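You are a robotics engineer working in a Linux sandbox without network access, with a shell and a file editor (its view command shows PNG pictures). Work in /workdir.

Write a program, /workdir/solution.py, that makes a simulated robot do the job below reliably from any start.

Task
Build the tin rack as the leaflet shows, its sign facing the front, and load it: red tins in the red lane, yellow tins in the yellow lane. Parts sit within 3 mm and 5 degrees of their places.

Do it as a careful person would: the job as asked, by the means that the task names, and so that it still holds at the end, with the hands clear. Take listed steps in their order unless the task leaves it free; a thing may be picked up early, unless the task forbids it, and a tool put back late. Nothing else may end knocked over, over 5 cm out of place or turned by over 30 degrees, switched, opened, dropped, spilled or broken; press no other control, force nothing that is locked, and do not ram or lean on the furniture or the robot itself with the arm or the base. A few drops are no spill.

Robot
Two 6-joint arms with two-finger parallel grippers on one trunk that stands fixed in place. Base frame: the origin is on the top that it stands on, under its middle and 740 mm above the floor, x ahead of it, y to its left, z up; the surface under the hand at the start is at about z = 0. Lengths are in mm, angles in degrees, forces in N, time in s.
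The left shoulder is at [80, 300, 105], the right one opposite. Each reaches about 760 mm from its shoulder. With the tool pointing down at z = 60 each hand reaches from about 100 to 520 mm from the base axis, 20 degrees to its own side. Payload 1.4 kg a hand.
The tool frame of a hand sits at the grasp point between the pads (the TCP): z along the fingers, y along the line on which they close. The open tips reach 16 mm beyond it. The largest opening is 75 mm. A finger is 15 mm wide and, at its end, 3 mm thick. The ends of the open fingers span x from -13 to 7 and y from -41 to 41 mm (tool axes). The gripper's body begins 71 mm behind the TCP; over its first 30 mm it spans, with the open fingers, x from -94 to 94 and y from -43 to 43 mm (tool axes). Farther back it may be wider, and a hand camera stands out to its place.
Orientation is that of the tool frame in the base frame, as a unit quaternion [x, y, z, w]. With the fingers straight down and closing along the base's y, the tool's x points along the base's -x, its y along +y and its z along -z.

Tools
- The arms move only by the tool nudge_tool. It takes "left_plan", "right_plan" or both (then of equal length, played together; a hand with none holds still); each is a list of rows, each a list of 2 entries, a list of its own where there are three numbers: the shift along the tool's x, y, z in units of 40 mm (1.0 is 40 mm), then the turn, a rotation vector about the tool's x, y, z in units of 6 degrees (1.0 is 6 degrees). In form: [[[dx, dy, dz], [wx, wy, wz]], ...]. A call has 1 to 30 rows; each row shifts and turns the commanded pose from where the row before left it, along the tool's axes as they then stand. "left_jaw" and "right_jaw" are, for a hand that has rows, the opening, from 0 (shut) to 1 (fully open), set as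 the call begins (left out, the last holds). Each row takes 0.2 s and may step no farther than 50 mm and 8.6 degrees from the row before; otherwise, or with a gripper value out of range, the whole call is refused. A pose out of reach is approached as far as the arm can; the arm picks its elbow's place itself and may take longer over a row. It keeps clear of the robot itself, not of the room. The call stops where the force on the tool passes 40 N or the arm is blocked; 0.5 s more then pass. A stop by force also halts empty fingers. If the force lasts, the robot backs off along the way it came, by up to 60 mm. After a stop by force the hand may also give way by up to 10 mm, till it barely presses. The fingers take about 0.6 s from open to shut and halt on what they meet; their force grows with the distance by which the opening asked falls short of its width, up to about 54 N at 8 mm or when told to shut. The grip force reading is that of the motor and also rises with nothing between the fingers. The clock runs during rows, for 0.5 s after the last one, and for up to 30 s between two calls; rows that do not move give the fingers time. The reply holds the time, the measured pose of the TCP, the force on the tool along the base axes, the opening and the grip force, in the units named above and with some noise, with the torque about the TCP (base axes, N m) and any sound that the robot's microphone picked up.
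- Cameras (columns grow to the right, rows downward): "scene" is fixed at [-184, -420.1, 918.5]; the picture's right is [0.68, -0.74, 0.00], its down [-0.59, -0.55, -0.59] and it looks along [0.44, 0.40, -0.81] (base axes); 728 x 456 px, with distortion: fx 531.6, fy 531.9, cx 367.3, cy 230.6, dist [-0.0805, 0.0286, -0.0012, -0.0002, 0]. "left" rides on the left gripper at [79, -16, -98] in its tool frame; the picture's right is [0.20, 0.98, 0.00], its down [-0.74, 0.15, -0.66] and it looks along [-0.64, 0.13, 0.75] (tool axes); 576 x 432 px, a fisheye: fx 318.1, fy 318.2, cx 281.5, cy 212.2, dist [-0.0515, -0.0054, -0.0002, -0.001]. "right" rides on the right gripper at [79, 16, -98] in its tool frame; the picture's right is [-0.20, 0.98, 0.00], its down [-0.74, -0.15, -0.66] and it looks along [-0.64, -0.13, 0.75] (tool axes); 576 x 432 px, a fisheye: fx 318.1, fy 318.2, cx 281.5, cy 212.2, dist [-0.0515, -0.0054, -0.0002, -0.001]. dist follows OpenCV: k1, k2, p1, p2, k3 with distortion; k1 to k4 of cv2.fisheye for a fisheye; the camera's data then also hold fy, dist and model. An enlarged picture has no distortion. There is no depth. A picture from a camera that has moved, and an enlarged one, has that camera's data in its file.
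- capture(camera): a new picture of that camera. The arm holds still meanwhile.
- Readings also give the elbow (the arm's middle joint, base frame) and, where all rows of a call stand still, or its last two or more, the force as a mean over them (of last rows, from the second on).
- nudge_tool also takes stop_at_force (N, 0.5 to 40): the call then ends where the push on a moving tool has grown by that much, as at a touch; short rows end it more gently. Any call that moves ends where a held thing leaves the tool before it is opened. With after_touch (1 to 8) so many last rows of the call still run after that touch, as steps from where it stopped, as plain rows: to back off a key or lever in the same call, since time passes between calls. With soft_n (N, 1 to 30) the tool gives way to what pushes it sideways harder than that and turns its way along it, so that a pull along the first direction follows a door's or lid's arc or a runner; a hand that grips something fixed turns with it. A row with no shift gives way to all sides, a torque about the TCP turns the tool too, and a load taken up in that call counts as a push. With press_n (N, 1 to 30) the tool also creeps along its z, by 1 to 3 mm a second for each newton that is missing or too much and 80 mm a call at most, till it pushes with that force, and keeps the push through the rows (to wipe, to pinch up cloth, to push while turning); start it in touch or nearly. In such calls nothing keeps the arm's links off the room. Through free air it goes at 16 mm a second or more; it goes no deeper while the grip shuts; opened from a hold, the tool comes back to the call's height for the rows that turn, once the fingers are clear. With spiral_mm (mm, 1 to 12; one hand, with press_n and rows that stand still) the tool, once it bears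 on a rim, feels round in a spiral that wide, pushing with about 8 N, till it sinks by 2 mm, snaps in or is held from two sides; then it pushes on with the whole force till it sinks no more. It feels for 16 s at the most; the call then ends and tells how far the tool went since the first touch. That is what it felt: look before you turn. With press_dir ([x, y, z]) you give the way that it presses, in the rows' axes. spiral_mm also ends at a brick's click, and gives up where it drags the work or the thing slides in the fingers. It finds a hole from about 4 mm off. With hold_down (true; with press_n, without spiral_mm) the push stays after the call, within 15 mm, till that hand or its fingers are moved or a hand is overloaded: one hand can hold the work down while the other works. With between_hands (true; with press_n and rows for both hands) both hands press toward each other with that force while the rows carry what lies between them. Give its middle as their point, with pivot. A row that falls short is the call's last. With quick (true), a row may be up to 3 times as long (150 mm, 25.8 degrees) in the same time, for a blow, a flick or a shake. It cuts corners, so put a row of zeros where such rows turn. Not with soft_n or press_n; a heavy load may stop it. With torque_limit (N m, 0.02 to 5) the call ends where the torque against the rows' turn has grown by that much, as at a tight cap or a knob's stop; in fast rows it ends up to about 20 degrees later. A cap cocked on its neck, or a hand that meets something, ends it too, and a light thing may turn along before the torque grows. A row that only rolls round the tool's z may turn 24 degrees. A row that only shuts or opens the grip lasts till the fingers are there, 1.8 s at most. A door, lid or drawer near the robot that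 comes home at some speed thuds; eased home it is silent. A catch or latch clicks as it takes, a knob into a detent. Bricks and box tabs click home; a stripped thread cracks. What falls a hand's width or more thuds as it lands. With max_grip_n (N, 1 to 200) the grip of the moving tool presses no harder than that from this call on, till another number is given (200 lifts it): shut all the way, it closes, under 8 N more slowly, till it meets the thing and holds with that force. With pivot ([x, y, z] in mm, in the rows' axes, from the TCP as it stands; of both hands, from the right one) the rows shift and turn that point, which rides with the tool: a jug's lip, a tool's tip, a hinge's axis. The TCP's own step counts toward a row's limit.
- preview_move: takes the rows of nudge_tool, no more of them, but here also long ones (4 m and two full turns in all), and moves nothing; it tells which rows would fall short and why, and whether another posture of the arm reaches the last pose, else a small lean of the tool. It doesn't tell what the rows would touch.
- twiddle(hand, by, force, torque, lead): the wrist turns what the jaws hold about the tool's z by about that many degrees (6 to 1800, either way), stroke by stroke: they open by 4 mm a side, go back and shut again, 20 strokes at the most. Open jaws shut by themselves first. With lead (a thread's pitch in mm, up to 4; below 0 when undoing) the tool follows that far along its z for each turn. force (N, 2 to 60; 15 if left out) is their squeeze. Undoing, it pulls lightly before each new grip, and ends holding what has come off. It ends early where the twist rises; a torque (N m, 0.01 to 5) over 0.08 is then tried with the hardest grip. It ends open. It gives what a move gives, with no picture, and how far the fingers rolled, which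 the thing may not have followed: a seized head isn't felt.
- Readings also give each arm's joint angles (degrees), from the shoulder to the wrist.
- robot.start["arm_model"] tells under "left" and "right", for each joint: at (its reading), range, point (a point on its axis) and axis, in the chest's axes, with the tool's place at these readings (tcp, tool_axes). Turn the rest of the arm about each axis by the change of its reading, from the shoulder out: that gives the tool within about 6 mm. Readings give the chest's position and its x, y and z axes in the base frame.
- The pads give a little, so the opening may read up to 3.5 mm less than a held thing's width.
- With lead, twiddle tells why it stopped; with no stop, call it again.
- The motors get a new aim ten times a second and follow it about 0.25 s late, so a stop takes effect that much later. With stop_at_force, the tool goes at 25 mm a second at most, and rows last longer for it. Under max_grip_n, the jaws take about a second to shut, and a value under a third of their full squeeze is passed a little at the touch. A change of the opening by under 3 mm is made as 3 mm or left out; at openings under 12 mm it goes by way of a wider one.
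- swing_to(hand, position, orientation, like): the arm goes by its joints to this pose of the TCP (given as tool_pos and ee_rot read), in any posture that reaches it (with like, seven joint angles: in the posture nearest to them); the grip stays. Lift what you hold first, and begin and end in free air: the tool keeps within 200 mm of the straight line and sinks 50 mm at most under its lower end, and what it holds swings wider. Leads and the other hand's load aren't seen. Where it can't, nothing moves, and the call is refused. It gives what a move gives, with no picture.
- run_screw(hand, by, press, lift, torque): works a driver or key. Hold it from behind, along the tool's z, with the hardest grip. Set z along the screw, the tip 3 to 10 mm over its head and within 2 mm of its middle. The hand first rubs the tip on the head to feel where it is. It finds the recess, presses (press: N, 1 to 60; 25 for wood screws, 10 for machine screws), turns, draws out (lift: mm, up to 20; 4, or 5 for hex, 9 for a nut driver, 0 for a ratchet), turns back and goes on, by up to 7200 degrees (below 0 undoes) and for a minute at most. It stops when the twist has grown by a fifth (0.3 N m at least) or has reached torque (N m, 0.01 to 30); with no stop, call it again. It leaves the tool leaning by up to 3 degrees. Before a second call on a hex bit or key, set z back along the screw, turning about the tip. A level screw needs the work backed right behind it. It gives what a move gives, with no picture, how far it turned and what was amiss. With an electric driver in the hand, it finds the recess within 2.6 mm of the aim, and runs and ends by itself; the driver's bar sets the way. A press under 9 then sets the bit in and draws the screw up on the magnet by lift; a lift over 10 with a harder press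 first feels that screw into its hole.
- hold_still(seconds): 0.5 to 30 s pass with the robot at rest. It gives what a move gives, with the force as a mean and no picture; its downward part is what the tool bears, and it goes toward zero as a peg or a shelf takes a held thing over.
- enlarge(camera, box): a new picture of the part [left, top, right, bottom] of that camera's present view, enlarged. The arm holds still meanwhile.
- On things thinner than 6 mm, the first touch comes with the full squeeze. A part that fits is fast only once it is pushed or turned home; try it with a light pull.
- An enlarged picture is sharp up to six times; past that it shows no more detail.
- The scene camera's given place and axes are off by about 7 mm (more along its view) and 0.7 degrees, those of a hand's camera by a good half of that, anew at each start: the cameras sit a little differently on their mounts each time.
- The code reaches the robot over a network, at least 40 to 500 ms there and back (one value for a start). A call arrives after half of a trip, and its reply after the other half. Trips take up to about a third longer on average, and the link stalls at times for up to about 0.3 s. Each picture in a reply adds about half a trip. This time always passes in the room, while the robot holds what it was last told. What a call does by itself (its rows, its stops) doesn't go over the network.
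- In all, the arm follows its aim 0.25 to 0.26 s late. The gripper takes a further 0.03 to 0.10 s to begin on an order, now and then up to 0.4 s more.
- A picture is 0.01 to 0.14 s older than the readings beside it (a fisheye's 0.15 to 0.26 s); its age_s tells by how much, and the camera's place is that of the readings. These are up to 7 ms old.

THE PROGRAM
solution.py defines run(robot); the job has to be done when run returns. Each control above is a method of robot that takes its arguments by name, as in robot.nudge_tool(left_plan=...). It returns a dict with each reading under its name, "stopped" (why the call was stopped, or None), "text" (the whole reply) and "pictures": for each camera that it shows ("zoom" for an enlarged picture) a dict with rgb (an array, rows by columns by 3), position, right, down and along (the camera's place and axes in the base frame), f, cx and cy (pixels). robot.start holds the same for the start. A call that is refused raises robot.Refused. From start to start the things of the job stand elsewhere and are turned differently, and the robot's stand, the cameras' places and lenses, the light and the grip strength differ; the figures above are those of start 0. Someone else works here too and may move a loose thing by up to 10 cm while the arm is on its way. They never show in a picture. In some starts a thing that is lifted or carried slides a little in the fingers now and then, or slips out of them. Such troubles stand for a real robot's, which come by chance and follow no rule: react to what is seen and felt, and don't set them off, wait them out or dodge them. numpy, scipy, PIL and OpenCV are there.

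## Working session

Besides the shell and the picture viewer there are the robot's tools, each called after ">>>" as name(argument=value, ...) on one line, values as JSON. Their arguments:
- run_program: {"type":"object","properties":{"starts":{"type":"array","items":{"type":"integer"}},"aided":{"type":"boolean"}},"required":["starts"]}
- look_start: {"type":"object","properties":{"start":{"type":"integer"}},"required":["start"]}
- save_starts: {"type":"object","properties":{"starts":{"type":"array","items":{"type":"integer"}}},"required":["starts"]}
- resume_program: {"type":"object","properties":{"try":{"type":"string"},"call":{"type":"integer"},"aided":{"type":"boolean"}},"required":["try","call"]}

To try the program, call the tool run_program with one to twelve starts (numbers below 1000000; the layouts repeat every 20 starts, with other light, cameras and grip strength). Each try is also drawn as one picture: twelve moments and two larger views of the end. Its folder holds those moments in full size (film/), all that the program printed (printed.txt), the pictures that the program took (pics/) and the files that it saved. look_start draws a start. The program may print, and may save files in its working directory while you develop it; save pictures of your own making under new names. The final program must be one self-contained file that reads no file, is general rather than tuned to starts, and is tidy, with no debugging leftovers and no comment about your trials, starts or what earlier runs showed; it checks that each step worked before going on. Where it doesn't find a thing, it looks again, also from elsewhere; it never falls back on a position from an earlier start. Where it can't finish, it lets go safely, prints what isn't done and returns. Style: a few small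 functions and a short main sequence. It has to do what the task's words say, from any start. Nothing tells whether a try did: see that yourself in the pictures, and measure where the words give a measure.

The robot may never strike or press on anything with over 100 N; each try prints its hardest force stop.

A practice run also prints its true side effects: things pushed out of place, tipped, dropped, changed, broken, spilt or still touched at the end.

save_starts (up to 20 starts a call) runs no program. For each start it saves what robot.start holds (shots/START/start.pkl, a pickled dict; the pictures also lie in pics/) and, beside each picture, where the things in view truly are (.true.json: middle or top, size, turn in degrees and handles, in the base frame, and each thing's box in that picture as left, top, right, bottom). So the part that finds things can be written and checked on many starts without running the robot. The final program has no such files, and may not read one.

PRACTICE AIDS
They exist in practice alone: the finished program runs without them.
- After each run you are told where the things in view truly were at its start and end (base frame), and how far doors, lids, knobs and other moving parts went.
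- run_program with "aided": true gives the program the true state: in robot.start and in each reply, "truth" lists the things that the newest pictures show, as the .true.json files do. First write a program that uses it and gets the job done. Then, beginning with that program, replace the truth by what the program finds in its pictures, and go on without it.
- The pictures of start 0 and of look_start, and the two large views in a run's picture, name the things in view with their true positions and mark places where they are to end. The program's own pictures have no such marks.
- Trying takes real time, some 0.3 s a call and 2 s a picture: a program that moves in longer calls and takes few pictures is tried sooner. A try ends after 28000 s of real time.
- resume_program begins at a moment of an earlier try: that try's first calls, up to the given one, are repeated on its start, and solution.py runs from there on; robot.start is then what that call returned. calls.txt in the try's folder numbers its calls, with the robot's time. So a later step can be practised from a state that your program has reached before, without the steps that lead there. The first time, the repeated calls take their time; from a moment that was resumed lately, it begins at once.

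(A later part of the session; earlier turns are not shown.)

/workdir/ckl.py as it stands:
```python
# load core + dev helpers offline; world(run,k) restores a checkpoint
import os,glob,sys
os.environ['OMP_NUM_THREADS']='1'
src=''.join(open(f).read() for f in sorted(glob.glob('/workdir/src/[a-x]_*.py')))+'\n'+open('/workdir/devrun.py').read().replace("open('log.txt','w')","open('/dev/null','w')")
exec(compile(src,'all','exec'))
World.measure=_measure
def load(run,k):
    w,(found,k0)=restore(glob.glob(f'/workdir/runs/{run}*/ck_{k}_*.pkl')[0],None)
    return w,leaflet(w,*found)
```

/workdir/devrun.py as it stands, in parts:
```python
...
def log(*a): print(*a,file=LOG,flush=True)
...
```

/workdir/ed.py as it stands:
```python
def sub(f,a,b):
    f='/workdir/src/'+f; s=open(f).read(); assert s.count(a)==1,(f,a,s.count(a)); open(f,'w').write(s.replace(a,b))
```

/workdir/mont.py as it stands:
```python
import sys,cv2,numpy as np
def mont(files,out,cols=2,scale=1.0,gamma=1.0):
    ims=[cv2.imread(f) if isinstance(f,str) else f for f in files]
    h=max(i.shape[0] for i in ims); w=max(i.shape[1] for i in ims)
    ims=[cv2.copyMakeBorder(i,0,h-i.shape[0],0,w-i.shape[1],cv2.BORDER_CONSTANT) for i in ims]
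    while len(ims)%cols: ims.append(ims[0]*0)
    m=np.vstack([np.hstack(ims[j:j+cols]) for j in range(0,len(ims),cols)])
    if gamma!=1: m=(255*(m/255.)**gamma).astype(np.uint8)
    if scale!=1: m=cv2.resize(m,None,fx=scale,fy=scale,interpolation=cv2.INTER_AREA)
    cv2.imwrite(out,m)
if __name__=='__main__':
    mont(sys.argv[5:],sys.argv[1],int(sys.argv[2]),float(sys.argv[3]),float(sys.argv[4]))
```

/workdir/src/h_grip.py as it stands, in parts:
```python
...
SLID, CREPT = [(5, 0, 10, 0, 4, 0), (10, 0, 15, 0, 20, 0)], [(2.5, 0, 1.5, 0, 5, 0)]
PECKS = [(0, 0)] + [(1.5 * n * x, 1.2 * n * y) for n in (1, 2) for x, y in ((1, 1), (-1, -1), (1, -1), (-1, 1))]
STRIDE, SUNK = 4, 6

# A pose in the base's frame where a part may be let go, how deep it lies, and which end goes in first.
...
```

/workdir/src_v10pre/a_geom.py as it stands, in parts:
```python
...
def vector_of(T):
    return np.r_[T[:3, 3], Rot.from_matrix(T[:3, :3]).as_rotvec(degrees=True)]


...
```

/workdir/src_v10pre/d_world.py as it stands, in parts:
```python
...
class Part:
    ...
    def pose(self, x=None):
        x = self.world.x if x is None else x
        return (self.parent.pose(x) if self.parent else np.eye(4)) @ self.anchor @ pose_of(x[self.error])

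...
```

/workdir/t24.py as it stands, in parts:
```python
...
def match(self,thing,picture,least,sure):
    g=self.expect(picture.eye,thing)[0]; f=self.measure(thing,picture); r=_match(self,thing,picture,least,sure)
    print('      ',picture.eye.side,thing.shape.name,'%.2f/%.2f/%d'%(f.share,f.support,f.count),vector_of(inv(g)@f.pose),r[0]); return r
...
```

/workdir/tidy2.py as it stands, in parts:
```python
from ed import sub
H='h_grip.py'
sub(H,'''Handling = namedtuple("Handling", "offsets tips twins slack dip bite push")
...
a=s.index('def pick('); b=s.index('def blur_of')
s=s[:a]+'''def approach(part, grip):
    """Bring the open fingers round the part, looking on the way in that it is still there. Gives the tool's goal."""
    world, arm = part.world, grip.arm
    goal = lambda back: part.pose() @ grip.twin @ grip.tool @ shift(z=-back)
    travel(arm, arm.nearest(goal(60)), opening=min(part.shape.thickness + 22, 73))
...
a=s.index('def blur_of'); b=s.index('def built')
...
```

```bash
cd /workdir; export OMP_NUM_THREADS=1; python3 - <<'EOF'
import glob,re
for f in sorted(glob.glob('runs/04[168]_*/log.txt')+glob.glob('runs/039_*/log.txt')):
    k=None
    for l in open(f):
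        m=re.match(r'== checkpoint (\S+)',l)
        if m: k=m[1]
        w=l.split()
        if l.startswith('seen') and float(w[-1])<-3.5 or l.startswith('home?') and float(w[-2])<12 and float(w[-1])<-3: print(f[5:17],k,l.strip())
EOF
```

```text
039_start61/ 13 seen [-3.01 -1.42 -4.96 -0.2   0.06 -0.  ] -5.0
039_start62/ 7 home? True [ 0.84  0.74 -5.62 -0.32  0.1  -0.27] 1.6 -5.5
039_start62/ 10 seen [-2.18  2.49 -7.63 -0.49 -0.35 -0.58] -6.4
039_start63/ 10 seen [-1.07 -0.54 -5.13 -0.23  0.22 -0.3 ] -4.7
039_start65/ 10 seen [-1.06  0.32 -5.32 -0.12  0.04 -0.53] -4.9
039_start68/ 12m1 seen [ 1.62 -0.1  -4.32 -0.37  0.42 -0.34] -3.8
039_start69/ 7 seen [ 38.17   0.1  -16.83   0.15   0.31   0.09] -16.4
039_start70/ 10 seen [ 3.64  0.78 -5.8  -0.5  -0.38 -1.06] -5.2
039_start91/ 2 home? True [ 0.16  0.67 -4.2   0.23 -0.25 -0.24] 1.1 -3.7
039_start91/ 10 seen [ 0.7   2.19 -4.68 -0.08 -0.13 -0.08] -4.1
041_start73/ 13 seen [ 1.21  0.77 -4.51 -0.15 -0.1  -0.78] -4.2
041_start74/ 10 seen [-0.04  1.51 -4.48 -0.08  0.29 -0.69] -3.6
041_start80/ 7 home? True [ 0.75  1.45 -6.88  6.07 -0.12 -0.  ] 2.5 -6.6
041_start80/ 7 home? True [ 0.75  1.45 -6.88  6.07 -0.12 -0.  ] 2.5 -6.6
046_start92/ 10 seen [-0.26  1.57 -6.25 -0.31 -0.54 -0.53] -5.3
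046_start96/ 13 seen [-1.24  1.04 -3.95 -0.31 -0.03 -0.39] -3.6
046_start99/ 10 seen [ 0.74  1.17 -7.81  0.04 -0.65 -0.39] -6.9
```

```bash
cd /workdir; export OMP_NUM_THREADS=1; python3 - <<'EOF'
from ed import sub
sub('h_grip.py','STRIDE, SUNK = 4, 6\n','STRIDE, SUNK = 4, 10\n')
EOF
python3 build.py devrun.py; python3 lint.py; bash dryall.sh
```

```text
unused global run
unused global truth_pose
unused global copyreg
unused global os
unused global io
unused global run
long refine_pose 27
long view_cost 26
long turning_way 26
unused method persistent_id
unused in trouble {'step'}
long run 30
unused in persistent_id {'s'}
unused method persistent_load
unused in persistent_load {'s'}
unused in find_class {'s'}
unused in once {'step'}
unused attr truth
unused attr last
unused attr __module__
1897 lines; >120: 12 >130: 11
    MISHAP ramp the base can't be found
The rack is built and loaded.
15 ok sim 590 calls 250 pics 137 cpu 75
The rack is built and loaded.
0 ok sim 590 calls 244 pics 139 cpu 28
The rack is built and loaded.
1 ok sim 568 calls 240 pics 139 cpu 27
The rack is built and loaded.
2 ok sim 548 calls 230 pics 134 cpu 28
The rack is built and loaded.
3 ok sim 570 calls 240 pics 137 cpu 29
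The rack is built and loaded.
4 ok sim 583 calls 242 pics 142 cpu 31
The rack is built and loaded.
5 ok sim 620 calls 255 pics 143 cpu 30
The rack is built and loaded.
6 ok sim 555 calls 233 pics 135 cpu 28
    MISHAP ramp the base can't be found
The rack is built and loaded.
7 ok sim 700 calls 290 pics 151 cpu 73
The rack is built and loaded.
8 ok sim 570 calls 240 pics 139 cpu 30
The rack is built and loaded.
9 ok sim 612 calls 253 pics 144 cpu 30
The rack is built and loaded.
10 ok sim 581 calls 242 pics 142 cpu 32
    MISHAP ramp the base can't be found
The rack is built and loaded.
11 ok sim 632 calls 267 pics 140 cpu 105
    slow travel 2.1 ramp
The rack is built and loaded.
12 ok sim 578 calls 244 pics 139 cpu 30
The rack is built and loaded.
13 ok sim 589 calls 244 pics 145 cpu 32
The rack is built and loaded.
14 ok sim 674 calls 277 pics 155 cpu 37
The rack is built and loaded.
16 ok sim 542 calls 229 pics 134 cpu 28
The rack is built and loaded.
17 ok sim 550 calls 231 pics 135 cpu 31
The rack is built and loaded.
18 ok sim 568 calls 242 pics 138 cpu 29
The rack is built and loaded.
19 ok sim 565 calls 240 pics 138 cpu 25
```

>>> run_program(starts=[131,127,151,115,116,118,119,120,121,122,123,124])

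```text
start 131: the program ran to its end; ended at 819 s after 528 calls; force stops 0; side effects: none; picture: runs/049_start131/film.png
truly, at the start (base frame, mm): tin rack base middle [366.0, 44.0, 11.0], turned 91.0 degrees; lane wall middle [299.0, 431.0, 51.0], turned -91.0 degrees; lane wall middle [299.0, 385.0, 51.0], turned -91.0 degrees; lane wall middle [298.0, 339.0, 51.0], turned -91.0 degrees; cross bar middle [298.0, 293.0, 27.0], turned -1.0 degrees; cross bar middle [297.0, 247.0, 27.0], turned -1.0 degrees; lane ramp middle [157.0, -111.0, 16.0], turned -13.0 degrees; lane ramp middle [324.0, -382.0, 25.0], turned -83.0 degrees; tomato paste tin middle [254.0, -194.0, 36.0], turned -92.0 degrees; tomato paste tin middle [342.0, -198.0, 36.0], turned -92.0 degrees; tomato paste tin middle [430.0, -201.0, 36.0], turned -92.0 degrees; chilli paste tin middle [250.0, -294.0, 36.0], turned -92.0 degrees; chilli paste tin middle [338.0, -298.0, 36.0], turned -92.0 degrees; chilli paste tin middle [426.0, -301.0, 36.0], turned -92.0 degrees; rack sign middle [296.0, 201.0, 27.0], turned -1.0 degrees; tin board middle [337.0, -311.0, 9.0], turned -92.0 degrees
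truly, at the end (base frame, mm): tin rack base middle [325.0, 31.0, 11.0], turned -90.0 degrees; lane wall middle [335.0, -49.0, 54.0], turned -90.0 degrees; lane wall middle [335.0, 31.0, 54.0], turned -90.0 degrees; lane wall middle [334.0, 111.0, 54.0], turned -90.0 degrees; cross bar middle [427.0, 31.0, 85.0], turned -90.0 degrees; cross bar middle [242.0, 30.0, 61.0], turned -90.0 degrees; lane ramp middle [332.0, -9.0, 31.0], turned -90.0 degrees; lane ramp middle [332.0, 70.0, 31.0], turned -90.0 degrees; tomato paste tin middle [377.0, 73.0, 70.0], turned 0.0 degrees; tomato paste tin middle [324.0, 71.0, 65.0], turned 0.0 degrees; tomato paste tin middle [272.0, 69.0, 59.0], turned 0.0 degrees; chilli paste tin middle [377.0, -7.0, 70.0], turned 0.0 degrees; chilli paste tin middle [325.0, -8.0, 65.0], turned 0.0 degrees; chilli paste tin middle [272.0, -8.0, 59.0], turned 0.0 degrees; rack sign middle [213.0, 31.0, 29.0], turned -90.0 degrees; tin board middle [337.0, -311.0, 9.0], turned -92.0 degrees
done, real 1614

start 127: the program ran to its end; ended at 973 s after 642 calls; force stops 0; side effects: none; picture: runs/049_start127/film.png
truly, at the start (base frame, mm): tin rack base middle [339.0, 28.0, 11.0], turned 104.0 degrees; lane wall middle [307.0, 433.0, 51.0], turned -91.0 degrees; lane wall middle [307.0, 387.0, 51.0], turned -91.0 degrees; lane wall middle [306.0, 341.0, 51.0], turned -91.0 degrees; cross bar middle [305.0, 295.0, 27.0], turned -1.0 degrees; cross bar middle [304.0, 249.0, 27.0], turned -1.0 degrees; lane ramp middle [381.0, -493.0, 16.0], turned 59.0 degrees; lane ramp middle [348.0, -356.0, 25.0], turned 97.0 degrees; tomato paste tin middle [257.0, -157.0, 36.0], turned -89.0 degrees; tomato paste tin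 middle [345.0, -157.0, 36.0], turned -90.0 degrees; tomato paste tin middle [433.0, -157.0, 36.0], turned -90.0 degrees; chilli paste tin middle [257.0, -257.0, 36.0], turned -89.0 degrees; chilli paste tin middle [345.0, -257.0, 36.0], turned -89.0 degrees; chilli paste tin middle [433.0, -257.0, 36.0], turned -90.0 degrees; rack sign middle [303.0, 203.0, 27.0], turned -1.0 degrees; tin board middle [345.0, -270.0, 9.0], turned -90.0 degrees
truly, at the end (base frame, mm): tin rack base middle [306.0, 47.0, 11.0], turned -90.0 degrees; lane wall middle [315.0, -33.0, 54.0], turned -90.0 degrees; lane wall middle [316.0, 47.0, 54.0], turned -90.0 degrees; lane wall middle [316.0, 127.0, 54.0], turned -90.0 degrees; cross bar middle [408.0, 47.0, 85.0], turned -90.0 degrees; cross bar middle [223.0, 47.0, 61.0], turned -90.0 degrees; lane ramp middle [312.0, 6.0, 31.0], turned -90.0 degrees; lane ramp middle [313.0, 87.0, 31.0], turned -91.0 degrees; tomato paste tin middle [358.0, 89.0, 70.0], turned 0.0 degrees; tomato paste tin middle [306.0, 89.0, 65.0], turned 0.0 degrees; tomato paste tin middle [253.0, 88.0, 59.0], turned 0.0 degrees; chilli paste tin middle [358.0, 9.0, 70.0], turned 0.0 degrees; chilli paste tin middle [305.0, 9.0, 65.0], turned 0.0 degrees; chilli paste tin middle [253.0, 9.0, 59.0], turned 0.0 degrees; rack sign middle [195.0, 48.0, 29.0], turned -90.0 degrees; tin board middle [345.0, -270.0, 9.0], turned -90.0 degrees
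done, real 1943

start 151: the program ran to its end; ended at 1081 s after 593 calls; force stops 0; side effects: none; picture: runs/049_start151/film.png
truly, at the start (base frame, mm): tin rack base middle [366.0, 44.0, 11.0], turned 91.0 degrees; lane wall middle [299.0, 431.0, 51.0], turned -91.0 degrees; lane wall middle [299.0, 385.0, 51.0], turned -91.0 degrees; lane wall middle [298.0, 339.0, 51.0], turned -91.0 degrees; cross bar middle [298.0, 293.0, 27.0], turned -1.0 degrees; cross bar middle [297.0, 247.0, 27.0], turned -1.0 degrees; lane ramp middle [157.0, -111.0, 16.0], turned -13.0 degrees; lane ramp middle [324.0, -382.0, 25.0], turned -83.0 degrees; tomato paste tin middle [254.0, -194.0, 36.0], turned -92.0 degrees; tomato paste tin middle [342.0, -198.0, 36.0], turned -92.0 degrees; tomato paste tin middle [430.0, -201.0, 36.0], turned -92.0 degrees; chilli paste tin middle [250.0, -294.0, 36.0], turned -92.0 degrees; chilli paste tin middle [338.0, -298.0, 36.0], turned -92.0 degrees; chilli paste tin middle [426.0, -301.0, 36.0], turned -92.0 degrees; rack sign middle [296.0, 201.0, 27.0], turned -1.0 degrees; tin board middle [337.0, -311.0, 9.0], turned -92.0 degrees
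truly, at the end (base frame, mm): tin rack base middle [325.0, 26.0, 11.0], turned -90.0 degrees; lane wall middle [334.0, -55.0, 54.0], turned -90.0 degrees; lane wall middle [335.0, 25.0, 54.0], turned -90.0 degrees; lane wall middle [335.0, 105.0, 54.0], turned -90.0 degrees; cross bar middle [427.0, 25.0, 85.0], turned -90.0 degrees; cross bar middle [242.0, 25.0, 61.0], turned -90.0 degrees; lane ramp middle [331.0, -15.0, 31.0], turned -90.0 degrees; lane ramp middle [332.0, 65.0, 31.0], turned -90.0 degrees; tomato paste tin middle [377.0, 66.0, 70.0], turned 0.0 degrees; tomato paste tin middle [324.0, 65.0, 65.0], turned 0.0 degrees; tomato paste tin middle [272.0, 65.0, 59.0], turned 0.0 degrees; chilli paste tin middle [377.0, -14.0, 70.0], turned 0.0 degrees; chilli paste tin middle [324.0, -14.0, 65.0], turned 0.0 degrees; chilli paste tin middle [272.0, -14.0, 59.0], turned 0.0 degrees; rack sign middle [213.0, 26.0, 29.0], turned -90.0 degrees; tin board middle [337.0, -311.0, 9.0], turned -92.0 degrees
  step 1 call 126 the ramp is not where it was
  step 5 call 302 the arm fell short of its aim
done, real 2005

start 115: the program ran to its end; ended at 851 s after 567 calls; force stops 0; side effects: none; picture: runs/049_start115/film.png
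truly, at the start (base frame, mm): tin rack base middle [295.0, 28.0, 11.0], turned 5.0 degrees; lane wall middle [345.0, 425.0, 51.0], turned -90.0 degrees; lane wall middle [345.0, 379.0, 51.0], turned -90.0 degrees; lane wall middle [345.0, 333.0, 51.0], turned -90.0 degrees; cross bar middle [345.0, 287.0, 27.0], turned 0.0 degrees; cross bar middle [345.0, 241.0, 27.0], turned 0.0 degrees; lane ramp middle [345.0, -338.0, 25.0], turned -90.0 degrees; lane ramp middle [469.0, -447.0, 23.0], turned -30.0 degrees; tomato paste tin middle [257.0, -157.0, 36.0], turned -105.0 degrees; tomato paste tin middle [345.0, -157.0, 36.0], turned -106.0 degrees; tomato paste tin middle [433.0, -157.0, 36.0], turned -106.0 degrees; chilli paste tin middle [257.0, -257.0, 36.0], turned -105.0 degrees; chilli paste tin middle [345.0, -257.0, 36.0], turned -105.0 degrees; chilli paste tin middle [433.0, -257.0, 36.0], turned -106.0 degrees; rack sign middle [345.0, 195.0, 27.0], turned 0.0 degrees; plywood parts board middle [345.0, 310.0, 15.0], turned -90.0 degrees
truly, at the end (base frame, mm): tin rack base middle [304.0, 47.0, 11.0], turned -89.0 degrees; lane wall middle [315.0, -33.0, 54.0], turned -89.0 degrees; lane wall middle [314.0, 48.0, 54.0], turned -89.0 degrees; lane wall middle [313.0, 127.0, 54.0], turned -89.0 degrees; cross bar middle [406.0, 49.0, 85.0], turned -89.0 degrees; cross bar middle [221.0, 46.0, 61.0], turned -89.0 degrees; lane ramp middle [310.0, 87.0, 31.0], turned -89.0 degrees; lane ramp middle [310.0, 7.0, 31.0], turned -89.0 degrees; tomato paste tin middle [356.0, 88.0, 70.0], turned 1.0 degrees; tomato paste tin middle [303.0, 88.0, 65.0], turned 1.0 degrees; tomato paste tin middle [250.0, 87.0, 59.0], turned 1.0 degrees; chilli paste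 tin middle [357.0, 10.0, 71.0], turned 1.0 degrees; chilli paste tin middle [304.0, 8.0, 65.0], turned 1.0 degrees; chilli paste tin middle [251.0, 7.0, 59.0], turned 1.0 degrees; rack sign middle [192.0, 45.0, 29.0], turned -89.0 degrees; plywood parts board middle [345.0, 310.0, 15.0], turned -90.0 degrees
done, real 1659

start 116: the program ran to its end; ended at 574 s after 383 calls; force stops 0; side effects: none; picture: runs/049_start116/film.png
truly, at the start (base frame, mm): tin rack base middle [319.0, 102.0, 11.0], turned -86.0 degrees; lane wall middle [309.0, 519.0, 51.0], turned -81.0 degrees; lane wall middle [316.0, 473.0, 51.0], turned -81.0 degrees; lane wall middle [324.0, 428.0, 51.0], turned -81.0 degrees; cross bar middle [331.0, 382.0, 27.0], turned 9.0 degrees; cross bar middle [338.0, 337.0, 27.0], turned 9.0 degrees; lane ramp middle [339.0, -251.0, 25.0], turned -89.0 degrees; lane ramp middle [270.0, -366.0, 22.0], turned -136.0 degrees; tomato paste tin middle [248.0, -72.0, 36.0], turned -84.0 degrees; tomato paste tin middle [335.0, -70.0, 36.0], turned -84.0 degrees; tomato paste tin middle [423.0, -69.0, 36.0], turned -84.0 degrees; chilli paste tin middle [249.0, -172.0, 36.0], turned -84.0 degrees; chilli paste tin middle [337.0, -170.0, 36.0], turned -83.0 degrees; chilli paste tin middle [425.0, -169.0, 36.0], turned -84.0 degrees; rack sign middle [345.0, 291.0, 27.0], turned 9.0 degrees; plywood parts board middle [327.0, 405.0, 15.0], turned -81.0 degrees
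truly, at the end (base frame, mm): tin rack base middle [319.0, 102.0, 11.0], turned -86.0 degrees; lane wall middle [334.0, 23.0, 54.0], turned -87.0 degrees; lane wall middle [328.0, 102.0, 54.0], turned -86.0 degrees; lane wall middle [323.0, 183.0, 54.0], turned -87.0 degrees; cross bar middle [331.0, 384.0, 27.0], turned 9.0 degrees; cross bar middle [338.0, 339.0, 27.0], turned 9.0 degrees; lane ramp middle [323.0, 142.0, 31.0], turned -86.0 degrees; lane ramp middle [328.0, 62.0, 31.0], turned -87.0 degrees; tomato paste tin middle [248.0, -72.0, 36.0], turned -88.0 degrees; tomato paste tin middle [335.0, -70.0, 36.0], turned -92.0 degrees; tomato paste tin middle [423.0, -69.0, 36.0], turned -88.0 degrees; chilli paste tin middle [249.0, -172.0, 36.0], turned -89.0 degrees; chilli paste tin middle [337.0, -170.0, 36.0], turned -97.0 degrees; chilli paste tin middle [425.0, -169.0, 36.0], turned -101.0 degrees; rack sign middle [345.0, 293.0, 27.0], turned 9.0 degrees; plywood parts board middle [327.0, 407.0, 15.0], turned -81.0 degrees
  step 5 call 265 the cross bar is not between the fingers
  step 5 call 281 the cross bar is not between the fingers
  step 5 call 297 the cross bar is not between the fingers
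  step 5 call 313 the cross bar is not between the fingers
  step 5 call 329 the cross bar is not between the fingers
  step 5 call 345 the cross bar is not between the fingers
  step 5 call 361 the cross bar is not between the fingers
  step 5 call 377 the cross bar is not between the fingers
STOPPED at step 5 the cross bar doesn't stay in its place

start 118: the program ran to its end; ended at 981 s after 551 calls; force stops 0; side effects: none; picture: runs/049_start118/film.png
truly, at the start (base frame, mm): tin rack base middle [349.0, 35.0, 11.0], turned -82.0 degrees; lane wall middle [345.0, 425.0, 51.0], turned -90.0 degrees; lane wall middle [345.0, 379.0, 51.0], turned -90.0 degrees; lane wall middle [345.0, 333.0, 51.0], turned -90.0 degrees; cross bar middle [345.0, 287.0, 27.0], turned 0.0 degrees; cross bar middle [345.0, 241.0, 27.0], turned 0.0 degrees; lane ramp middle [334.0, -355.0, 25.0], turned -90.0 degrees; lane ramp middle [460.0, -455.0, 23.0], turned 66.0 degrees; tomato paste tin middle [244.0, -174.0, 36.0], turned -101.0 degrees; tomato paste tin middle [332.0, -174.0, 36.0], turned -101.0 degrees; tomato paste tin middle [420.0, -173.0, 36.0], turned -101.0 degrees; chilli paste tin middle [245.0, -274.0, 36.0], turned -101.0 degrees; chilli paste tin middle [333.0, -274.0, 36.0], turned -101.0 degrees; chilli paste tin middle [421.0, -273.0, 36.0], turned -102.0 degrees; rack sign middle [345.0, 195.0, 27.0], turned 0.0 degrees; plywood parts board middle [345.0, 310.0, 15.0], turned -90.0 degrees
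truly, at the end (base frame, mm): tin rack base middle [349.0, 35.0, 11.0], turned -82.0 degrees; lane wall middle [369.0, -43.0, 54.0], turned -82.0 degrees; lane wall middle [358.0, 36.0, 54.0], turned -82.0 degrees; lane wall middle [347.0, 115.0, 54.0], turned -82.0 degrees; cross bar middle [450.0, 49.0, 85.0], turned -82.0 degrees; cross bar middle [267.0, 24.0, 61.0], turned -82.0 degrees; lane ramp middle [361.0, -3.0, 31.0], turned -82.0 degrees; lane ramp middle [350.0, 75.0, 31.0], turned -82.0 degrees; tomato paste tin middle [395.0, 82.0, 70.0], turned 8.0 degrees; tomato paste tin middle [342.0, 76.0, 65.0], turned 8.0 degrees; tomato paste tin middle [290.0, 68.0, 59.0], turned 8.0 degrees; chilli paste tin middle [405.0, 4.0, 70.0], turned 8.0 degrees; chilli paste tin middle [353.0, -3.0, 65.0], turned 8.0 degrees; chilli paste tin middle [301.0, -12.0, 59.0], turned 8.0 degrees; rack sign middle [238.0, 19.0, 29.0], turned -82.0 degrees; plywood parts board middle [345.0, 310.0, 15.0], turned -90.0 degrees
done, real 1860

start 119: the program ran to its end; ended at 790 s after 550 calls; force stops 0; side effects: none; picture: runs/049_start119/film.png
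truly, at the start (base frame, mm): tin rack base middle [330.0, 139.0, 11.0], turned -89.0 degrees; lane wall middle [307.0, 524.0, 51.0], turned -95.0 degrees; lane wall middle [303.0, 478.0, 51.0], turned -95.0 degrees; lane wall middle [299.0, 432.0, 51.0], turned -95.0 degrees; cross bar middle [296.0, 386.0, 27.0], turned -5.0 degrees; cross bar middle [292.0, 340.0, 27.0], turned -5.0 degrees; lane ramp middle [322.0, -233.0, 25.0], turned -97.0 degrees; lane ramp middle [386.0, -351.0, 23.0], turned 40.0 degrees; tomato paste tin middle [256.0, -43.0, 36.0], turned -104.0 degrees; tomato paste tin middle [343.0, -53.0, 36.0], turned -104.0 degrees; tomato paste tin middle [431.0, -63.0, 36.0], turned -104.0 degrees; chilli paste tin middle [244.0, -142.0, 36.0], turned -104.0 degrees; chilli paste tin middle [332.0, -152.0, 36.0], turned -103.0 degrees; chilli paste tin middle [419.0, -163.0, 36.0], turned -104.0 degrees; rack sign middle [288.0, 295.0, 27.0], turned -5.0 degrees; tin board middle [330.0, -165.0, 9.0], turned -97.0 degrees
truly, at the end (base frame, mm): tin rack base middle [330.0, 139.0, 11.0], turned -89.0 degrees; lane wall middle [341.0, 59.0, 54.0], turned -89.0 degrees; lane wall middle [340.0, 139.0, 54.0], turned -89.0 degrees; lane wall middle [339.0, 219.0, 54.0], turned -89.0 degrees; cross bar middle [432.0, 140.0, 85.0], turned -89.0 degrees; cross bar middle [248.0, 138.0, 61.0], turned -89.0 degrees; lane ramp middle [336.0, 180.0, 31.0], turned -89.0 degrees; lane ramp middle [337.0, 100.0, 31.0], turned -89.0 degrees; tomato paste tin middle [382.0, 178.0, 70.0], turned 1.0 degrees; tomato paste tin middle [329.0, 178.0, 65.0], turned 1.0 degrees; tomato paste tin middle [277.0, 177.0, 59.0], turned 1.0 degrees; chilli paste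 tin middle [383.0, 101.0, 70.0], turned 1.0 degrees; chilli paste tin middle [331.0, 100.0, 65.0], turned 1.0 degrees; chilli paste tin middle [278.0, 99.0, 59.0], turned 1.0 degrees; rack sign middle [219.0, 138.0, 29.0], turned -90.0 degrees; tin board middle [330.0, -165.0, 9.0], turned -97.0 degrees
  step 7 call 333 the sign in the hand can't be made out
done, real 1585

start 120: the program ran to its end; ended at 857 s after 560 calls; force stops 0; side effects: none; picture: runs/049_start120/film.png
truly, at the start (base frame, mm): tin rack base middle [318.0, 66.0, 11.0], turned -94.0 degrees; lane wall middle [310.0, 468.0, 51.0], turned -99.0 degrees; lane wall middle [303.0, 423.0, 51.0], turned -99.0 degrees; lane wall middle [296.0, 377.0, 51.0], turned -99.0 degrees; cross bar middle [289.0, 332.0, 27.0], turned -9.0 degrees; cross bar middle [282.0, 286.0, 27.0], turned -9.0 degrees; lane ramp middle [279.0, -310.0, 25.0], turned 80.0 degrees; lane ramp middle [317.0, -409.0, 25.0], turned 47.0 degrees; tomato paste tin middle [255.0, -119.0, 36.0], turned -101.0 degrees; tomato paste tin middle [341.0, -137.0, 36.0], turned -101.0 degrees; tomato paste tin middle [428.0, -155.0, 36.0], turned -101.0 degrees; chilli paste tin middle [235.0, -217.0, 36.0], turned -101.0 degrees; chilli paste tin middle [321.0, -235.0, 36.0], turned -101.0 degrees; chilli paste tin middle [407.0, -253.0, 36.0], turned -101.0 degrees; rack sign middle [275.0, 241.0, 27.0], turned -9.0 degrees; tin board middle [318.0, -248.0, 9.0], turned -102.0 degrees
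truly, at the end (base frame, mm): tin rack base middle [318.0, 66.0, 11.0], turned -94.0 degrees; lane wall middle [323.0, -15.0, 54.0], turned -94.0 degrees; lane wall middle [328.0, 64.0, 54.0], turned -94.0 degrees; lane wall middle [334.0, 144.0, 54.0], turned -94.0 degrees; cross bar middle [420.0, 58.0, 85.0], turned 86.0 degrees; cross bar middle [236.0, 71.0, 61.0], turned -94.0 degrees; lane ramp middle [328.0, 105.0, 31.0], turned -94.0 degrees; lane ramp middle [321.0, 26.0, 31.0], turned -94.0 degrees; tomato paste tin middle [373.0, 102.0, 70.0], turned -4.0 degrees; tomato paste tin middle [321.0, 103.0, 65.0], turned -4.0 degrees; tomato paste tin middle [268.0, 107.0, 59.0], turned -4.0 degrees; chilli paste tin middle [368.0, 23.0, 71.0], turned -4.0 degrees; chilli paste tin middle [315.0, 27.0, 65.0], turned -4.0 degrees; chilli paste tin middle [263.0, 30.0, 60.0], turned -4.0 degrees; rack sign middle [206.0, 74.0, 29.0], turned -94.0 degrees; tin board middle [318.0, -248.0, 9.0], turned -102.0 degrees
done, real 1749

start 121: the program ran to its end; ended at 781 s after 554 calls; force stops 0; side effects: none; picture: runs/049_start121/film.png
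truly, at the start (base frame, mm): tin rack base middle [353.0, 121.0, 11.0], turned -81.0 degrees; lane wall middle [332.0, 523.0, 51.0], turned -96.0 degrees; lane wall middle [327.0, 477.0, 51.0], turned -96.0 degrees; lane wall middle [322.0, 432.0, 51.0], turned -96.0 degrees; cross bar middle [318.0, 386.0, 27.0], turned -6.0 degrees; cross bar middle [313.0, 340.0, 27.0], turned -6.0 degrees; lane ramp middle [341.0, -285.0, 25.0], turned -89.0 degrees; lane ramp middle [331.0, -379.0, 24.0], turned 126.0 degrees; tomato paste tin middle [251.0, -104.0, 36.0], turned -90.0 degrees; tomato paste tin middle [339.0, -104.0, 36.0], turned -90.0 degrees; tomato paste tin middle [427.0, -103.0, 36.0], turned -90.0 degrees; chilli paste tin middle [252.0, -204.0, 36.0], turned -90.0 degrees; chilli paste tin middle [340.0, -204.0, 36.0], turned -90.0 degrees; chilli paste tin middle [428.0, -203.0, 36.0], turned -91.0 degrees; rack sign middle [308.0, 294.0, 27.0], turned -6.0 degrees; tin board middle [340.0, -217.0, 9.0], turned -89.0 degrees
truly, at the end (base frame, mm): tin rack base middle [353.0, 121.0, 11.0], turned -81.0 degrees; lane wall middle [376.0, 44.0, 54.0], turned -81.0 degrees; lane wall middle [363.0, 123.0, 54.0], turned -81.0 degrees; lane wall middle [349.0, 202.0, 54.0], turned -81.0 degrees; cross bar middle [454.0, 138.0, 85.0], turned -80.0 degrees; cross bar middle [271.0, 108.0, 61.0], turned -80.0 degrees; lane ramp middle [366.0, 83.0, 31.0], turned -81.0 degrees; lane ramp middle [353.0, 162.0, 31.0], turned -81.0 degrees; tomato paste tin middle [398.0, 167.0, 70.0], turned 10.0 degrees; tomato paste tin middle [346.0, 159.0, 65.0], turned 10.0 degrees; tomato paste tin middle [294.0, 151.0, 59.0], turned 10.0 degrees; chilli paste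 tin middle [411.0, 90.0, 70.0], turned 10.0 degrees; chilli paste tin middle [359.0, 82.0, 65.0], turned 10.0 degrees; chilli paste tin middle [307.0, 73.0, 59.0], turned 10.0 degrees; rack sign middle [242.0, 103.0, 29.0], turned -81.0 degrees; tin board middle [340.0, -217.0, 9.0], turned -89.0 degrees
done, real 1590

start 122: the program ran to its end; ended at 790 s after 493 calls; force stops 0; side effects: none; picture: runs/049_start122/film.png
truly, at the start (base frame, mm): tin rack base middle [304.0, 98.0, 11.0], turned -103.0 degrees; lane wall middle [350.0, 523.0, 51.0], turned -90.0 degrees; lane wall middle [349.0, 477.0, 51.0], turned -90.0 degrees; lane wall middle [349.0, 431.0, 51.0], turned -90.0 degrees; cross bar middle [349.0, 385.0, 27.0], turned 0.0 degrees; cross bar middle [348.0, 339.0, 27.0], turned 0.0 degrees; lane ramp middle [342.0, -280.0, 25.0], turned -92.0 degrees; lane ramp middle [356.0, -366.0, 25.0], turned -92.0 degrees; tomato paste tin middle [260.0, -97.0, 36.0], turned -96.0 degrees; tomato paste tin middle [348.0, -99.0, 36.0], turned -96.0 degrees; tomato paste tin middle [436.0, -102.0, 36.0], turned -96.0 degrees; chilli paste tin middle [257.0, -196.0, 36.0], turned -96.0 degrees; chilli paste tin middle [345.0, -199.0, 36.0], turned -96.0 degrees; chilli paste tin middle [433.0, -202.0, 36.0], turned -96.0 degrees; rack sign middle [348.0, 293.0, 27.0], turned 0.0 degrees; tin board middle [344.0, -212.0, 9.0], turned -92.0 degrees
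truly, at the end (base frame, mm): tin rack base middle [304.0, 98.0, 11.0], turned -103.0 degrees; lane wall middle [296.0, 18.0, 54.0], turned -103.0 degrees; lane wall middle [314.0, 96.0, 54.0], turned -102.0 degrees; lane wall middle [331.0, 174.0, 54.0], turned -103.0 degrees; cross bar middle [404.0, 76.0, 85.0], turned 77.0 degrees; cross bar middle [224.0, 116.0, 61.0], turned -103.0 degrees; lane ramp middle [320.0, 135.0, 31.0], turned -103.0 degrees; lane ramp middle [302.0, 57.0, 31.0], turned -102.0 degrees; tomato paste tin middle [364.0, 125.0, 70.0], turned -13.0 degrees; tomato paste tin middle [313.0, 136.0, 65.0], turned -13.0 degrees; tomato paste tin middle [261.0, 148.0, 59.0], turned -13.0 degrees; chilli paste tin middle [347.0, 50.0, 70.0], turned -13.0 degrees; chilli paste tin middle [295.0, 59.0, 65.0], turned -13.0 degrees; chilli paste tin middle [244.0, 70.0, 59.0], turned -13.0 degrees; rack sign middle [195.0, 121.0, 29.0], turned -103.0 degrees; tin board middle [344.0, -212.0, 9.0], turned -92.0 degrees
  step 7 call 263 the sign is not where it was
done, real 1501

start 123: the program ran to its end; ended at 783 s after 540 calls; force stops 0; side effects: none; picture: runs/049_start123/film.png
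truly, at the start (base frame, mm): tin rack base middle [318.0, 132.0, 11.0], turned -85.0 degrees; lane wall middle [333.0, 517.0, 51.0], turned -88.0 degrees; lane wall middle [335.0, 471.0, 51.0], turned -88.0 degrees; lane wall middle [337.0, 425.0, 51.0], turned -88.0 degrees; cross bar middle [339.0, 379.0, 27.0], turned 2.0 degrees; cross bar middle [341.0, 333.0, 27.0], turned 2.0 degrees; lane ramp middle [556.0, -334.0, 16.0], turned 80.0 degrees; lane ramp middle [287.0, -364.0, 23.0], turned -10.0 degrees; tomato paste tin middle [239.0, -76.0, 36.0], turned -83.0 degrees; tomato paste tin middle [327.0, -73.0, 36.0], turned -83.0 degrees; tomato paste tin middle [415.0, -69.0, 36.0], turned -83.0 degrees; chilli paste tin middle [243.0, -176.0, 36.0], turned -83.0 degrees; chilli paste tin middle [331.0, -173.0, 36.0], turned -83.0 degrees; chilli paste tin middle [419.0, -169.0, 36.0], turned -83.0 degrees; rack sign middle [343.0, 287.0, 27.0], turned 2.0 degrees; plywood parts board middle [338.0, 402.0, 15.0], turned -88.0 degrees
truly, at the end (base frame, mm): tin rack base middle [318.0, 132.0, 11.0], turned -85.0 degrees; lane wall middle [335.0, 53.0, 54.0], turned -85.0 degrees; lane wall middle [328.0, 133.0, 54.0], turned -85.0 degrees; lane wall middle [320.0, 212.0, 54.0], turned -85.0 degrees; cross bar middle [420.0, 141.0, 85.0], turned 95.0 degrees; cross bar middle [236.0, 124.0, 61.0], turned -85.0 degrees; lane ramp middle [328.0, 93.0, 31.0], turned -85.0 degrees; lane ramp middle [321.0, 172.0, 31.0], turned -85.0 degrees; tomato paste tin middle [366.0, 178.0, 70.0], turned 5.0 degrees; tomato paste tin middle [314.0, 170.0, 65.0], turned 5.0 degrees; tomato paste tin middle [262.0, 165.0, 59.0], turned 5.0 degrees; chilli paste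 tin middle [374.0, 98.0, 70.0], turned 5.0 degrees; chilli paste tin middle [321.0, 92.0, 65.0], turned 5.0 degrees; chilli paste tin middle [269.0, 89.0, 59.0], turned 5.0 degrees; rack sign middle [206.0, 123.0, 29.0], turned -85.0 degrees; tin board middle [332.0, -186.0, 9.0], turned -88.0 degrees
done, real 1627

start 124: the program ran to its end; ended at 1110 s after 634 calls; force stops 0; side effects: none; picture: runs/049_start124/film.png
truly, at the start (base frame, mm): tin rack base middle [323.0, 27.0, 11.0], turned -91.0 degrees; lane wall middle [282.0, 420.0, 51.0], turned -86.0 degrees; lane wall middle [285.0, 374.0, 51.0], turned -86.0 degrees; lane wall middle [288.0, 328.0, 51.0], turned -86.0 degrees; cross bar middle [291.0, 282.0, 27.0], turned 4.0 degrees; cross bar middle [294.0, 236.0, 27.0], turned 4.0 degrees; lane ramp middle [310.0, -344.0, 25.0], turned -96.0 degrees; lane ramp middle [263.0, -445.0, 23.0], turned 128.0 degrees; tomato paste tin middle [241.0, -155.0, 36.0], turned -95.0 degrees; tomato paste tin middle [329.0, -164.0, 36.0], turned -95.0 degrees; tomato paste tin middle [416.0, -173.0, 36.0], turned -95.0 degrees; chilli paste tin middle [231.0, -254.0, 36.0], turned -95.0 degrees; chilli paste tin middle [319.0, -263.0, 36.0], turned -95.0 degrees; chilli paste tin middle [406.0, -272.0, 36.0], turned -96.0 degrees; rack sign middle [297.0, 190.0, 27.0], turned 4.0 degrees; tin board middle [317.0, -276.0, 9.0], turned -96.0 degrees
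truly, at the end (base frame, mm): tin rack base middle [323.0, 27.0, 11.0], turned -91.0 degrees; lane wall middle [331.0, -53.0, 54.0], turned -91.0 degrees; lane wall middle [332.0, 27.0, 54.0], turned -91.0 degrees; lane wall middle [333.0, 107.0, 54.0], turned -91.0 degrees; cross bar middle [424.0, 26.0, 85.0], turned -91.0 degrees; cross bar middle [240.0, 28.0, 61.0], turned -91.0 degrees; lane ramp middle [330.0, 67.0, 31.0], turned -91.0 degrees; lane ramp middle [328.0, -13.0, 31.0], turned -91.0 degrees; tomato paste tin middle [375.0, 68.0, 70.0], turned -1.0 degrees; tomato paste tin middle [322.0, 68.0, 65.0], turned -1.0 degrees; tomato paste tin middle [270.0, 68.0, 59.0], turned -1.0 degrees; chilli paste tin middle [374.0, -11.0, 70.0], turned -1.0 degrees; chilli paste tin middle [321.0, -11.0, 65.0], turned -1.0 degrees; chilli paste tin middle [269.0, -11.0, 59.0], turned -1.0 degrees; rack sign middle [210.0, 28.0, 29.0], turned -91.0 degrees; tin board middle [317.0, -276.0, 9.0], turned -96.0 degrees
  step 10 call 513 the red tin has turned in the fingers
done, real 2065
```

```bash
cd /workdir; awk '/== checkpoint 5 /{f=1} /== checkpoint 5m2/{f=0} f' runs/049_start116/log.txt | cut -c1-170; grep -h "left_jaw': 0.0" runs/049_start116/log.txt | cut -c1-130
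```

```text
== checkpoint 5 call 257 real 859 {'nudg': 393, 'prev': 53, 'capt': 145, 'enla': 72}
home? True [-280.88  -67.45  -58.79    0.1    -0.     95.53] 392.2 -58.7
grip cross bar 0.88 [-26.     0.    31.97] [ 0.17  0.   -0.98] [0. 1. 0.] [  0.  101.5  68.    0.    0.    0. ] left
watch 2.65 [12.31 -0.42 92.01 79.78 44.67 25.13]
#259 393s l 14 {'left_jaw': 0.4} p [300.1 381.8 107. ] f [ 3. -0.  2.] q [-20  -6 114  60  87  -6] g 28.2  
  o135 l cross bar  0.91/0.69/115 d [-1.32  0.26 -0.87  0.    0.2   0.04] s [2.97 2.2  2.1  0.36 0.49 0.66] 0.1s
#261 395s l 5  p [306.  381.8  63.8] f [ 1. -0.  1.] q [-20  -4 121  50  86  -5] g 28.2  
  o136 l cross bar  0.96/0.69/124 d [-0.86 -0.68 -2.94 -0.13  0.51 -0.04] s [2.03 0.66 1.83 0.36 0.44 0.18] 0.1s
#263 397s l 4  p [308.2 381.   38.3] f [-0.  1.  2.] q [-19   0 124  45  86  -5] g 28.2  
#264 398s l 3 {'left_jaw': 0.0} p [308.4 381.7  38.3] f [-0. -1.  0.] q [-20   0 124  44  86  -5] g 18.3  
#265 399s l 3 {'left_jaw': 0.4} p [308.4 381.7  38.3] f [-0. -0.  0.] q [-20   0 124  44  87  -5] g 28.3  
MISHAP the cross bar is not between the fingers
== checkpoint 5m1 call 265 real 877 {'nudg': 402, 'prev': 55, 'capt': 151, 'enla': 72}
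#266 401s l 4  p [307.7 380.7  64.7] f [-1.  0. -2.] q [-19  -2 120  51  87  -5] g 28.3  
#268 404s r 10  p [ 345.7 -297.6  169.1] f [-3.  0. -1.] q [ 0 12 82 85 89  3] g 75.0  
#270 408s l 15 {'left_jaw': 1.0} p [285.6 344.3 196.4] f [ 0. -0. -1.] q [ 14 -13 106  82 112 -61] g 75.0  
  o137 l cross bar  1.00/1.00/108 d [ 0.11  0.06  0.03 -0.07 -0.01  0.03] s [1.23 1.05 0.56 0.29 0.15 0.3 ] 0.1s
home? True [-281.46  -67.61  -59.      0.06   -0.1    95.26] 392.3 -59.0
grip cross bar 0.85 [-26.     0.    31.97] [ 0.17  0.   -0.98] [0. 1. 0.] [  0.  101.5  68.    0.    0.    0. ] left
watch 2.82 [65.44  2.78 80.96 73.29 -2.48 50.15]
#273 414s r 19 {'right_jaw': 1.0} p [240.6  -7.8 226.9] f [1. 1. 0.] q [ 65   3  80  73  92 -50] g 75.0  
#275 417s l 14 {'left_jaw': 0.4} p [298.3 381.1 104.4] f [ 0. -0.  2.] q [-20  -6 115  59  87  -6] g 27.5  
  o138 l cross bar  0.92/0.68/118 d [-1.31  0.02 -0.87 -0.03  0.17  0.37] s [2.75 2.42 1.78 0.31 0.42 0.66] 0.1s
#277 419s l 5  p [305.5 382.   65.3] f [0. 1. 1.] q [-20  -4 121  50  86  -6] g 27.5  
  o139 l cross bar  0.93/0.44/122 d [-0.54 -0.55 -2.66 -0.13  0.4  -0.  ] s [1.88 0.51 1.75 0.3  0.43 0.15] 0.4s
#279 421s l 4  p [308.1 381.6  39.6] f [ 0. -0.  1.] q [-20  -1 125  44  86  -5] g 27.5  
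#280 423s l 3 {'left_jaw': 0.0} p [307.7 382.8  39.6] f [ 0. -1.  1.] q [-20  -1 124  44  86  -5] g 18.2  
#281 424s l 3 {'left_jaw': 0.4} p [307.7 383.1  39.7] f [ 0. -1.  0.] q [-20  -1 124  44  86  -5] g 28.2  
MISHAP the cross bar is not between the fingers
#156 255s l 3 {'left_jaw': 0.0} p [333.  435.9  50. ] f [ 1. -0. -0.] q [-26  16 103  58  88 -11] g 5.2  
#192 300s l 3 {'left_jaw': 0.0} p [321.2 481.6  48.3] f [-1. -0. -0.] q [-33  19 100  59  88 -19] g 5.2  
#230 352s l 3 {'left_jaw': 0.0} p [314.  527.9  52.5] f [-1. -1.  0.] q [-40  22  94  60  88 -25] g 5.2  
#264 398s l 3 {'left_jaw': 0.0} p [308.4 381.7  38.3] f [-0. -1.  0.] q [-20   0 124  44  86  -5] g 18.3  
#280 423s l 3 {'left_jaw': 0.0} p [307.7 382.8  39.6] f [ 0. -1.  1.] q [-20  -1 124  44  86  -5] g 18.2  
#296 448s l 3 {'left_jaw': 0.0} p [309.2 383.2  39.3] f [-0. -0.  0.] q [-20   0 124  44  86  -5] g 18.2  
#312 473s l 3 {'left_jaw': 0.0} p [308.1 382.3  37.9] f [0. 1. 1.] q [-20   0 124  44  86  -5] g 18.3  
#328 496s l 3 {'left_jaw': 0.0} p [309.4 383.6  38.2] f [ 1.  1. -0.] q [-20   0 124  44  86  -5] g 18.3  
#344 518s l 3 {'left_jaw': 0.0} p [310.  384.5  41.2] f [-0. -1. -0.] q [-21  -5 129  39  85  -6] g 18.2  
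#360 541s l 3 {'left_jaw': 0.0} p [307.9 384.1  37. ] f [-1. -1. -0.] q [-20  -1 125  44  86  -5] g 18.4  
#376 564s l 3 {'left_jaw': 0.0} p [309.8 384.8  38.9] f [-1. -1.  0.] q [-20  -1 124  44  86  -5] g 18.2  
```

```bash
cd /workdir; export OMP_NUM_THREADS=1; for r in runs/049_*; do echo $r $(grep ' hand ' $r/log.txt | awk '{print $2,$4}' ) $(grep -h "left_jaw': 0.0" $r/log.txt | awk '{print $(NF)}' | tr '\n' ' '); done; head -3 runs/049_start116/log.txt; python3 - <<'EOF'
exec(open('/workdir/ckl.py').read())
np.set_printoptions(precision=1,suppress=True,linewidth=170)
for r in sorted(glob.glob('runs/049_*')):
    w,_=load(r[5:],5); a=w.left
    print(r[5:],'off',w.x[a.offset],'mount',w.x[a.mount_error],'sd',np.sqrt(np.diag(w.P)[a.mount_error])[:3], 'kit',vector_of(w.kit.pose())[[0,1,2,5]])
EOF
python3 mont.py v/m.png 2 0.75 1 runs/049_start116/o135.jpg runs/049_start116/o136.jpg runs/049_start116/o001.jpg runs/049_start116/o137.jpg
```

```text
runs/049_start115 l 0.95/0.86/74 r 0.99/0.94/74 5.1 5.1 5.1 5.1 5.1 2.2
runs/049_start116 l 0.95/0.82/74 r 1.00/1.00/74 5.2 5.2 5.2 18.3 18.2 18.2 18.3 18.3 18.2 18.4 18.2
runs/049_start118 l 0.95/0.83/74 r 0.95/0.84/74 5.2 5.2 5.2 5.2 5.2 2.0
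runs/049_start119 l 0.93/0.78/74 r 0.96/0.83/74 the in 5.2 5.2 5.2 5.0 5.2 2.1 52.1
runs/049_start120 l 1.00/1.00/74 r 0.96/0.86/74 5.2 5.2 5.2 5.2 5.0 2.1
runs/049_start121 l 0.96/0.89/74 r 0.97/0.84/74 5.2 5.2 5.2 5.2 5.2 2.2 51.8
runs/049_start122 l 0.96/0.85/74 r 0.91/0.63/74 5.3 5.3 5.3 5.3 5.3 2.2
runs/049_start123 l 0.95/0.79/74 r 0.99/0.94/74 5.1 5.1 5.1 5.1 5.1 2.1
runs/049_start124 l 0.95/0.86/74 r 0.97/0.93/74 5.1 5.1 5.1 5.1 5.1 2.2
runs/049_start127 l 0.95/0.82/74 r 0.99/0.95/74 44.5 5.1 5.1 5.1 5.1 5.1 2.2
runs/049_start131 l 0.99/0.95/74 r 0.95/0.71/74 44.6 5.2 5.2 5.2 5.1 5.2 2.1
runs/049_start151 l 0.97/0.89/74 r 0.99/0.94/74 549s 5 44.5 5.2 5.2 5.2 5.0 5.2 2.1
  o001 l hand       0.95/0.82/74 d [ 3.53  4.24 -1.93 -0.13  0.27 -0.06] s [3.51 2.63 3.79 0.3  0.3  0.3 ] 0.1s
#1 2s l 4  p [336.9 294.9 150. ] f [3. 1. 1.] q [ 1 11 87 82 90  1] g 75.0  
  o002 r hand       1.00/1.00/74 d [ 0.6  -2.5  -0.1   0.41 -0.19 -0.09] s [3.51 2.63 3.79 0.3  0.3  0.3 ] 0.1s
049_start115 off [ 0.3  0.1 -0.1  0.3 -1.4 -2.9] mount [-2.4  1.8  2.1 -0.2  0.2 -0.4] sd [0.4 0.2 0.3] kit [344.6 312.5  -0.    0.3]
049_start116 off [-1.1 -0.4  0.8  2.3  2.1 -3.4] mount [-5.8 -0.2  4.3 -0.3  0.4 -0.2] sd [0.4 0.2 0.3] kit [317.3 408.3   0.1   9.8]
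049_start118 off [ 0.6  0.4 -0.4 -1.1  0.1  0. ] mount [ 1.2  0.  -0.5 -0.4 -0.2  0. ] sd [0.4 0.2 0.3] kit [350.2 314.4   0.1   0.8]
049_start119 off [ 0.1 -0.   0.1  0.7  0.3 -5. ] mount [-2.  -3.9  1.  -0.5  0.3 -0.1] sd [0.4 0.2 0.3] kit [293.7 415.8  -0.1  -3.6]
049_start120 off [ 0.3 -0.  -0.1 -0.9  1.7  2.9] mount [ 1.5  0.9 -2.2  0.2 -0.1 -0.1] sd [0.4 0.2 0.3] kit [295.9 358.    0.   -8. ]
049_start121 off [ 1.4  0.   0.8  2.9 -0.2 -0.9] mount [-1.8 -3.2 -4.6  0.2 -0.   0.2] sd [0.4 0.2 0.3] kit [303.7 416.    0.1  -4.3]
049_start122 off [ 0.3  0.  -0.1 -0.1  0.2  0.5] mount [-2.1  4.5 -1.4 -0.1  0.3 -0.1] sd [0.4 0.2 0.3] kit [348.4 411.6   0.1   0.4]
049_start123 off [ 1.   0.   0.   0.5 -0.3  2.1] mount [-0.6 -1.8 -1.8 -0.1  0.2 -0.5] sd [0.4 0.2 0.3] kit [335.9 406.8   0.1   3.7]
049_start124 off [-0.8 -0.2  0.  -3.1 -0.5 -2.8] mount [-1.4  5.   0.5  0.1  0.   0. ] sd [0.4 0.2 0.3] kit [302.8 303.2   0.1   3.6]
049_start127 off [ 0.7 -0.3  0.6  0.6 -0.1 -2.5] mount [-5.  -0.8  4.8 -0.1 -0.  -0.2] sd [0.4 0.2 0.3] kit [300.4 324.4   0.1   0. ]
049_start131 off [-0.7  0.1 -0.3 -1.2  2.3  0.9] mount [ 0.7  5.4 -4.4 -0.  -0.   0.3] sd [0.4 0.2 0.3] kit [304.5 318.8   0.1  -0.4]
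049_start151 off [-0.5  0.1 -0.2 -1.4  2.1  1. ] mount [ 1.4  2.9 -3.2 -0.2  0.1 -0. ] sd [0.4 0.2 0.3] kit [304.  319.2   0.1  -0.2]
```

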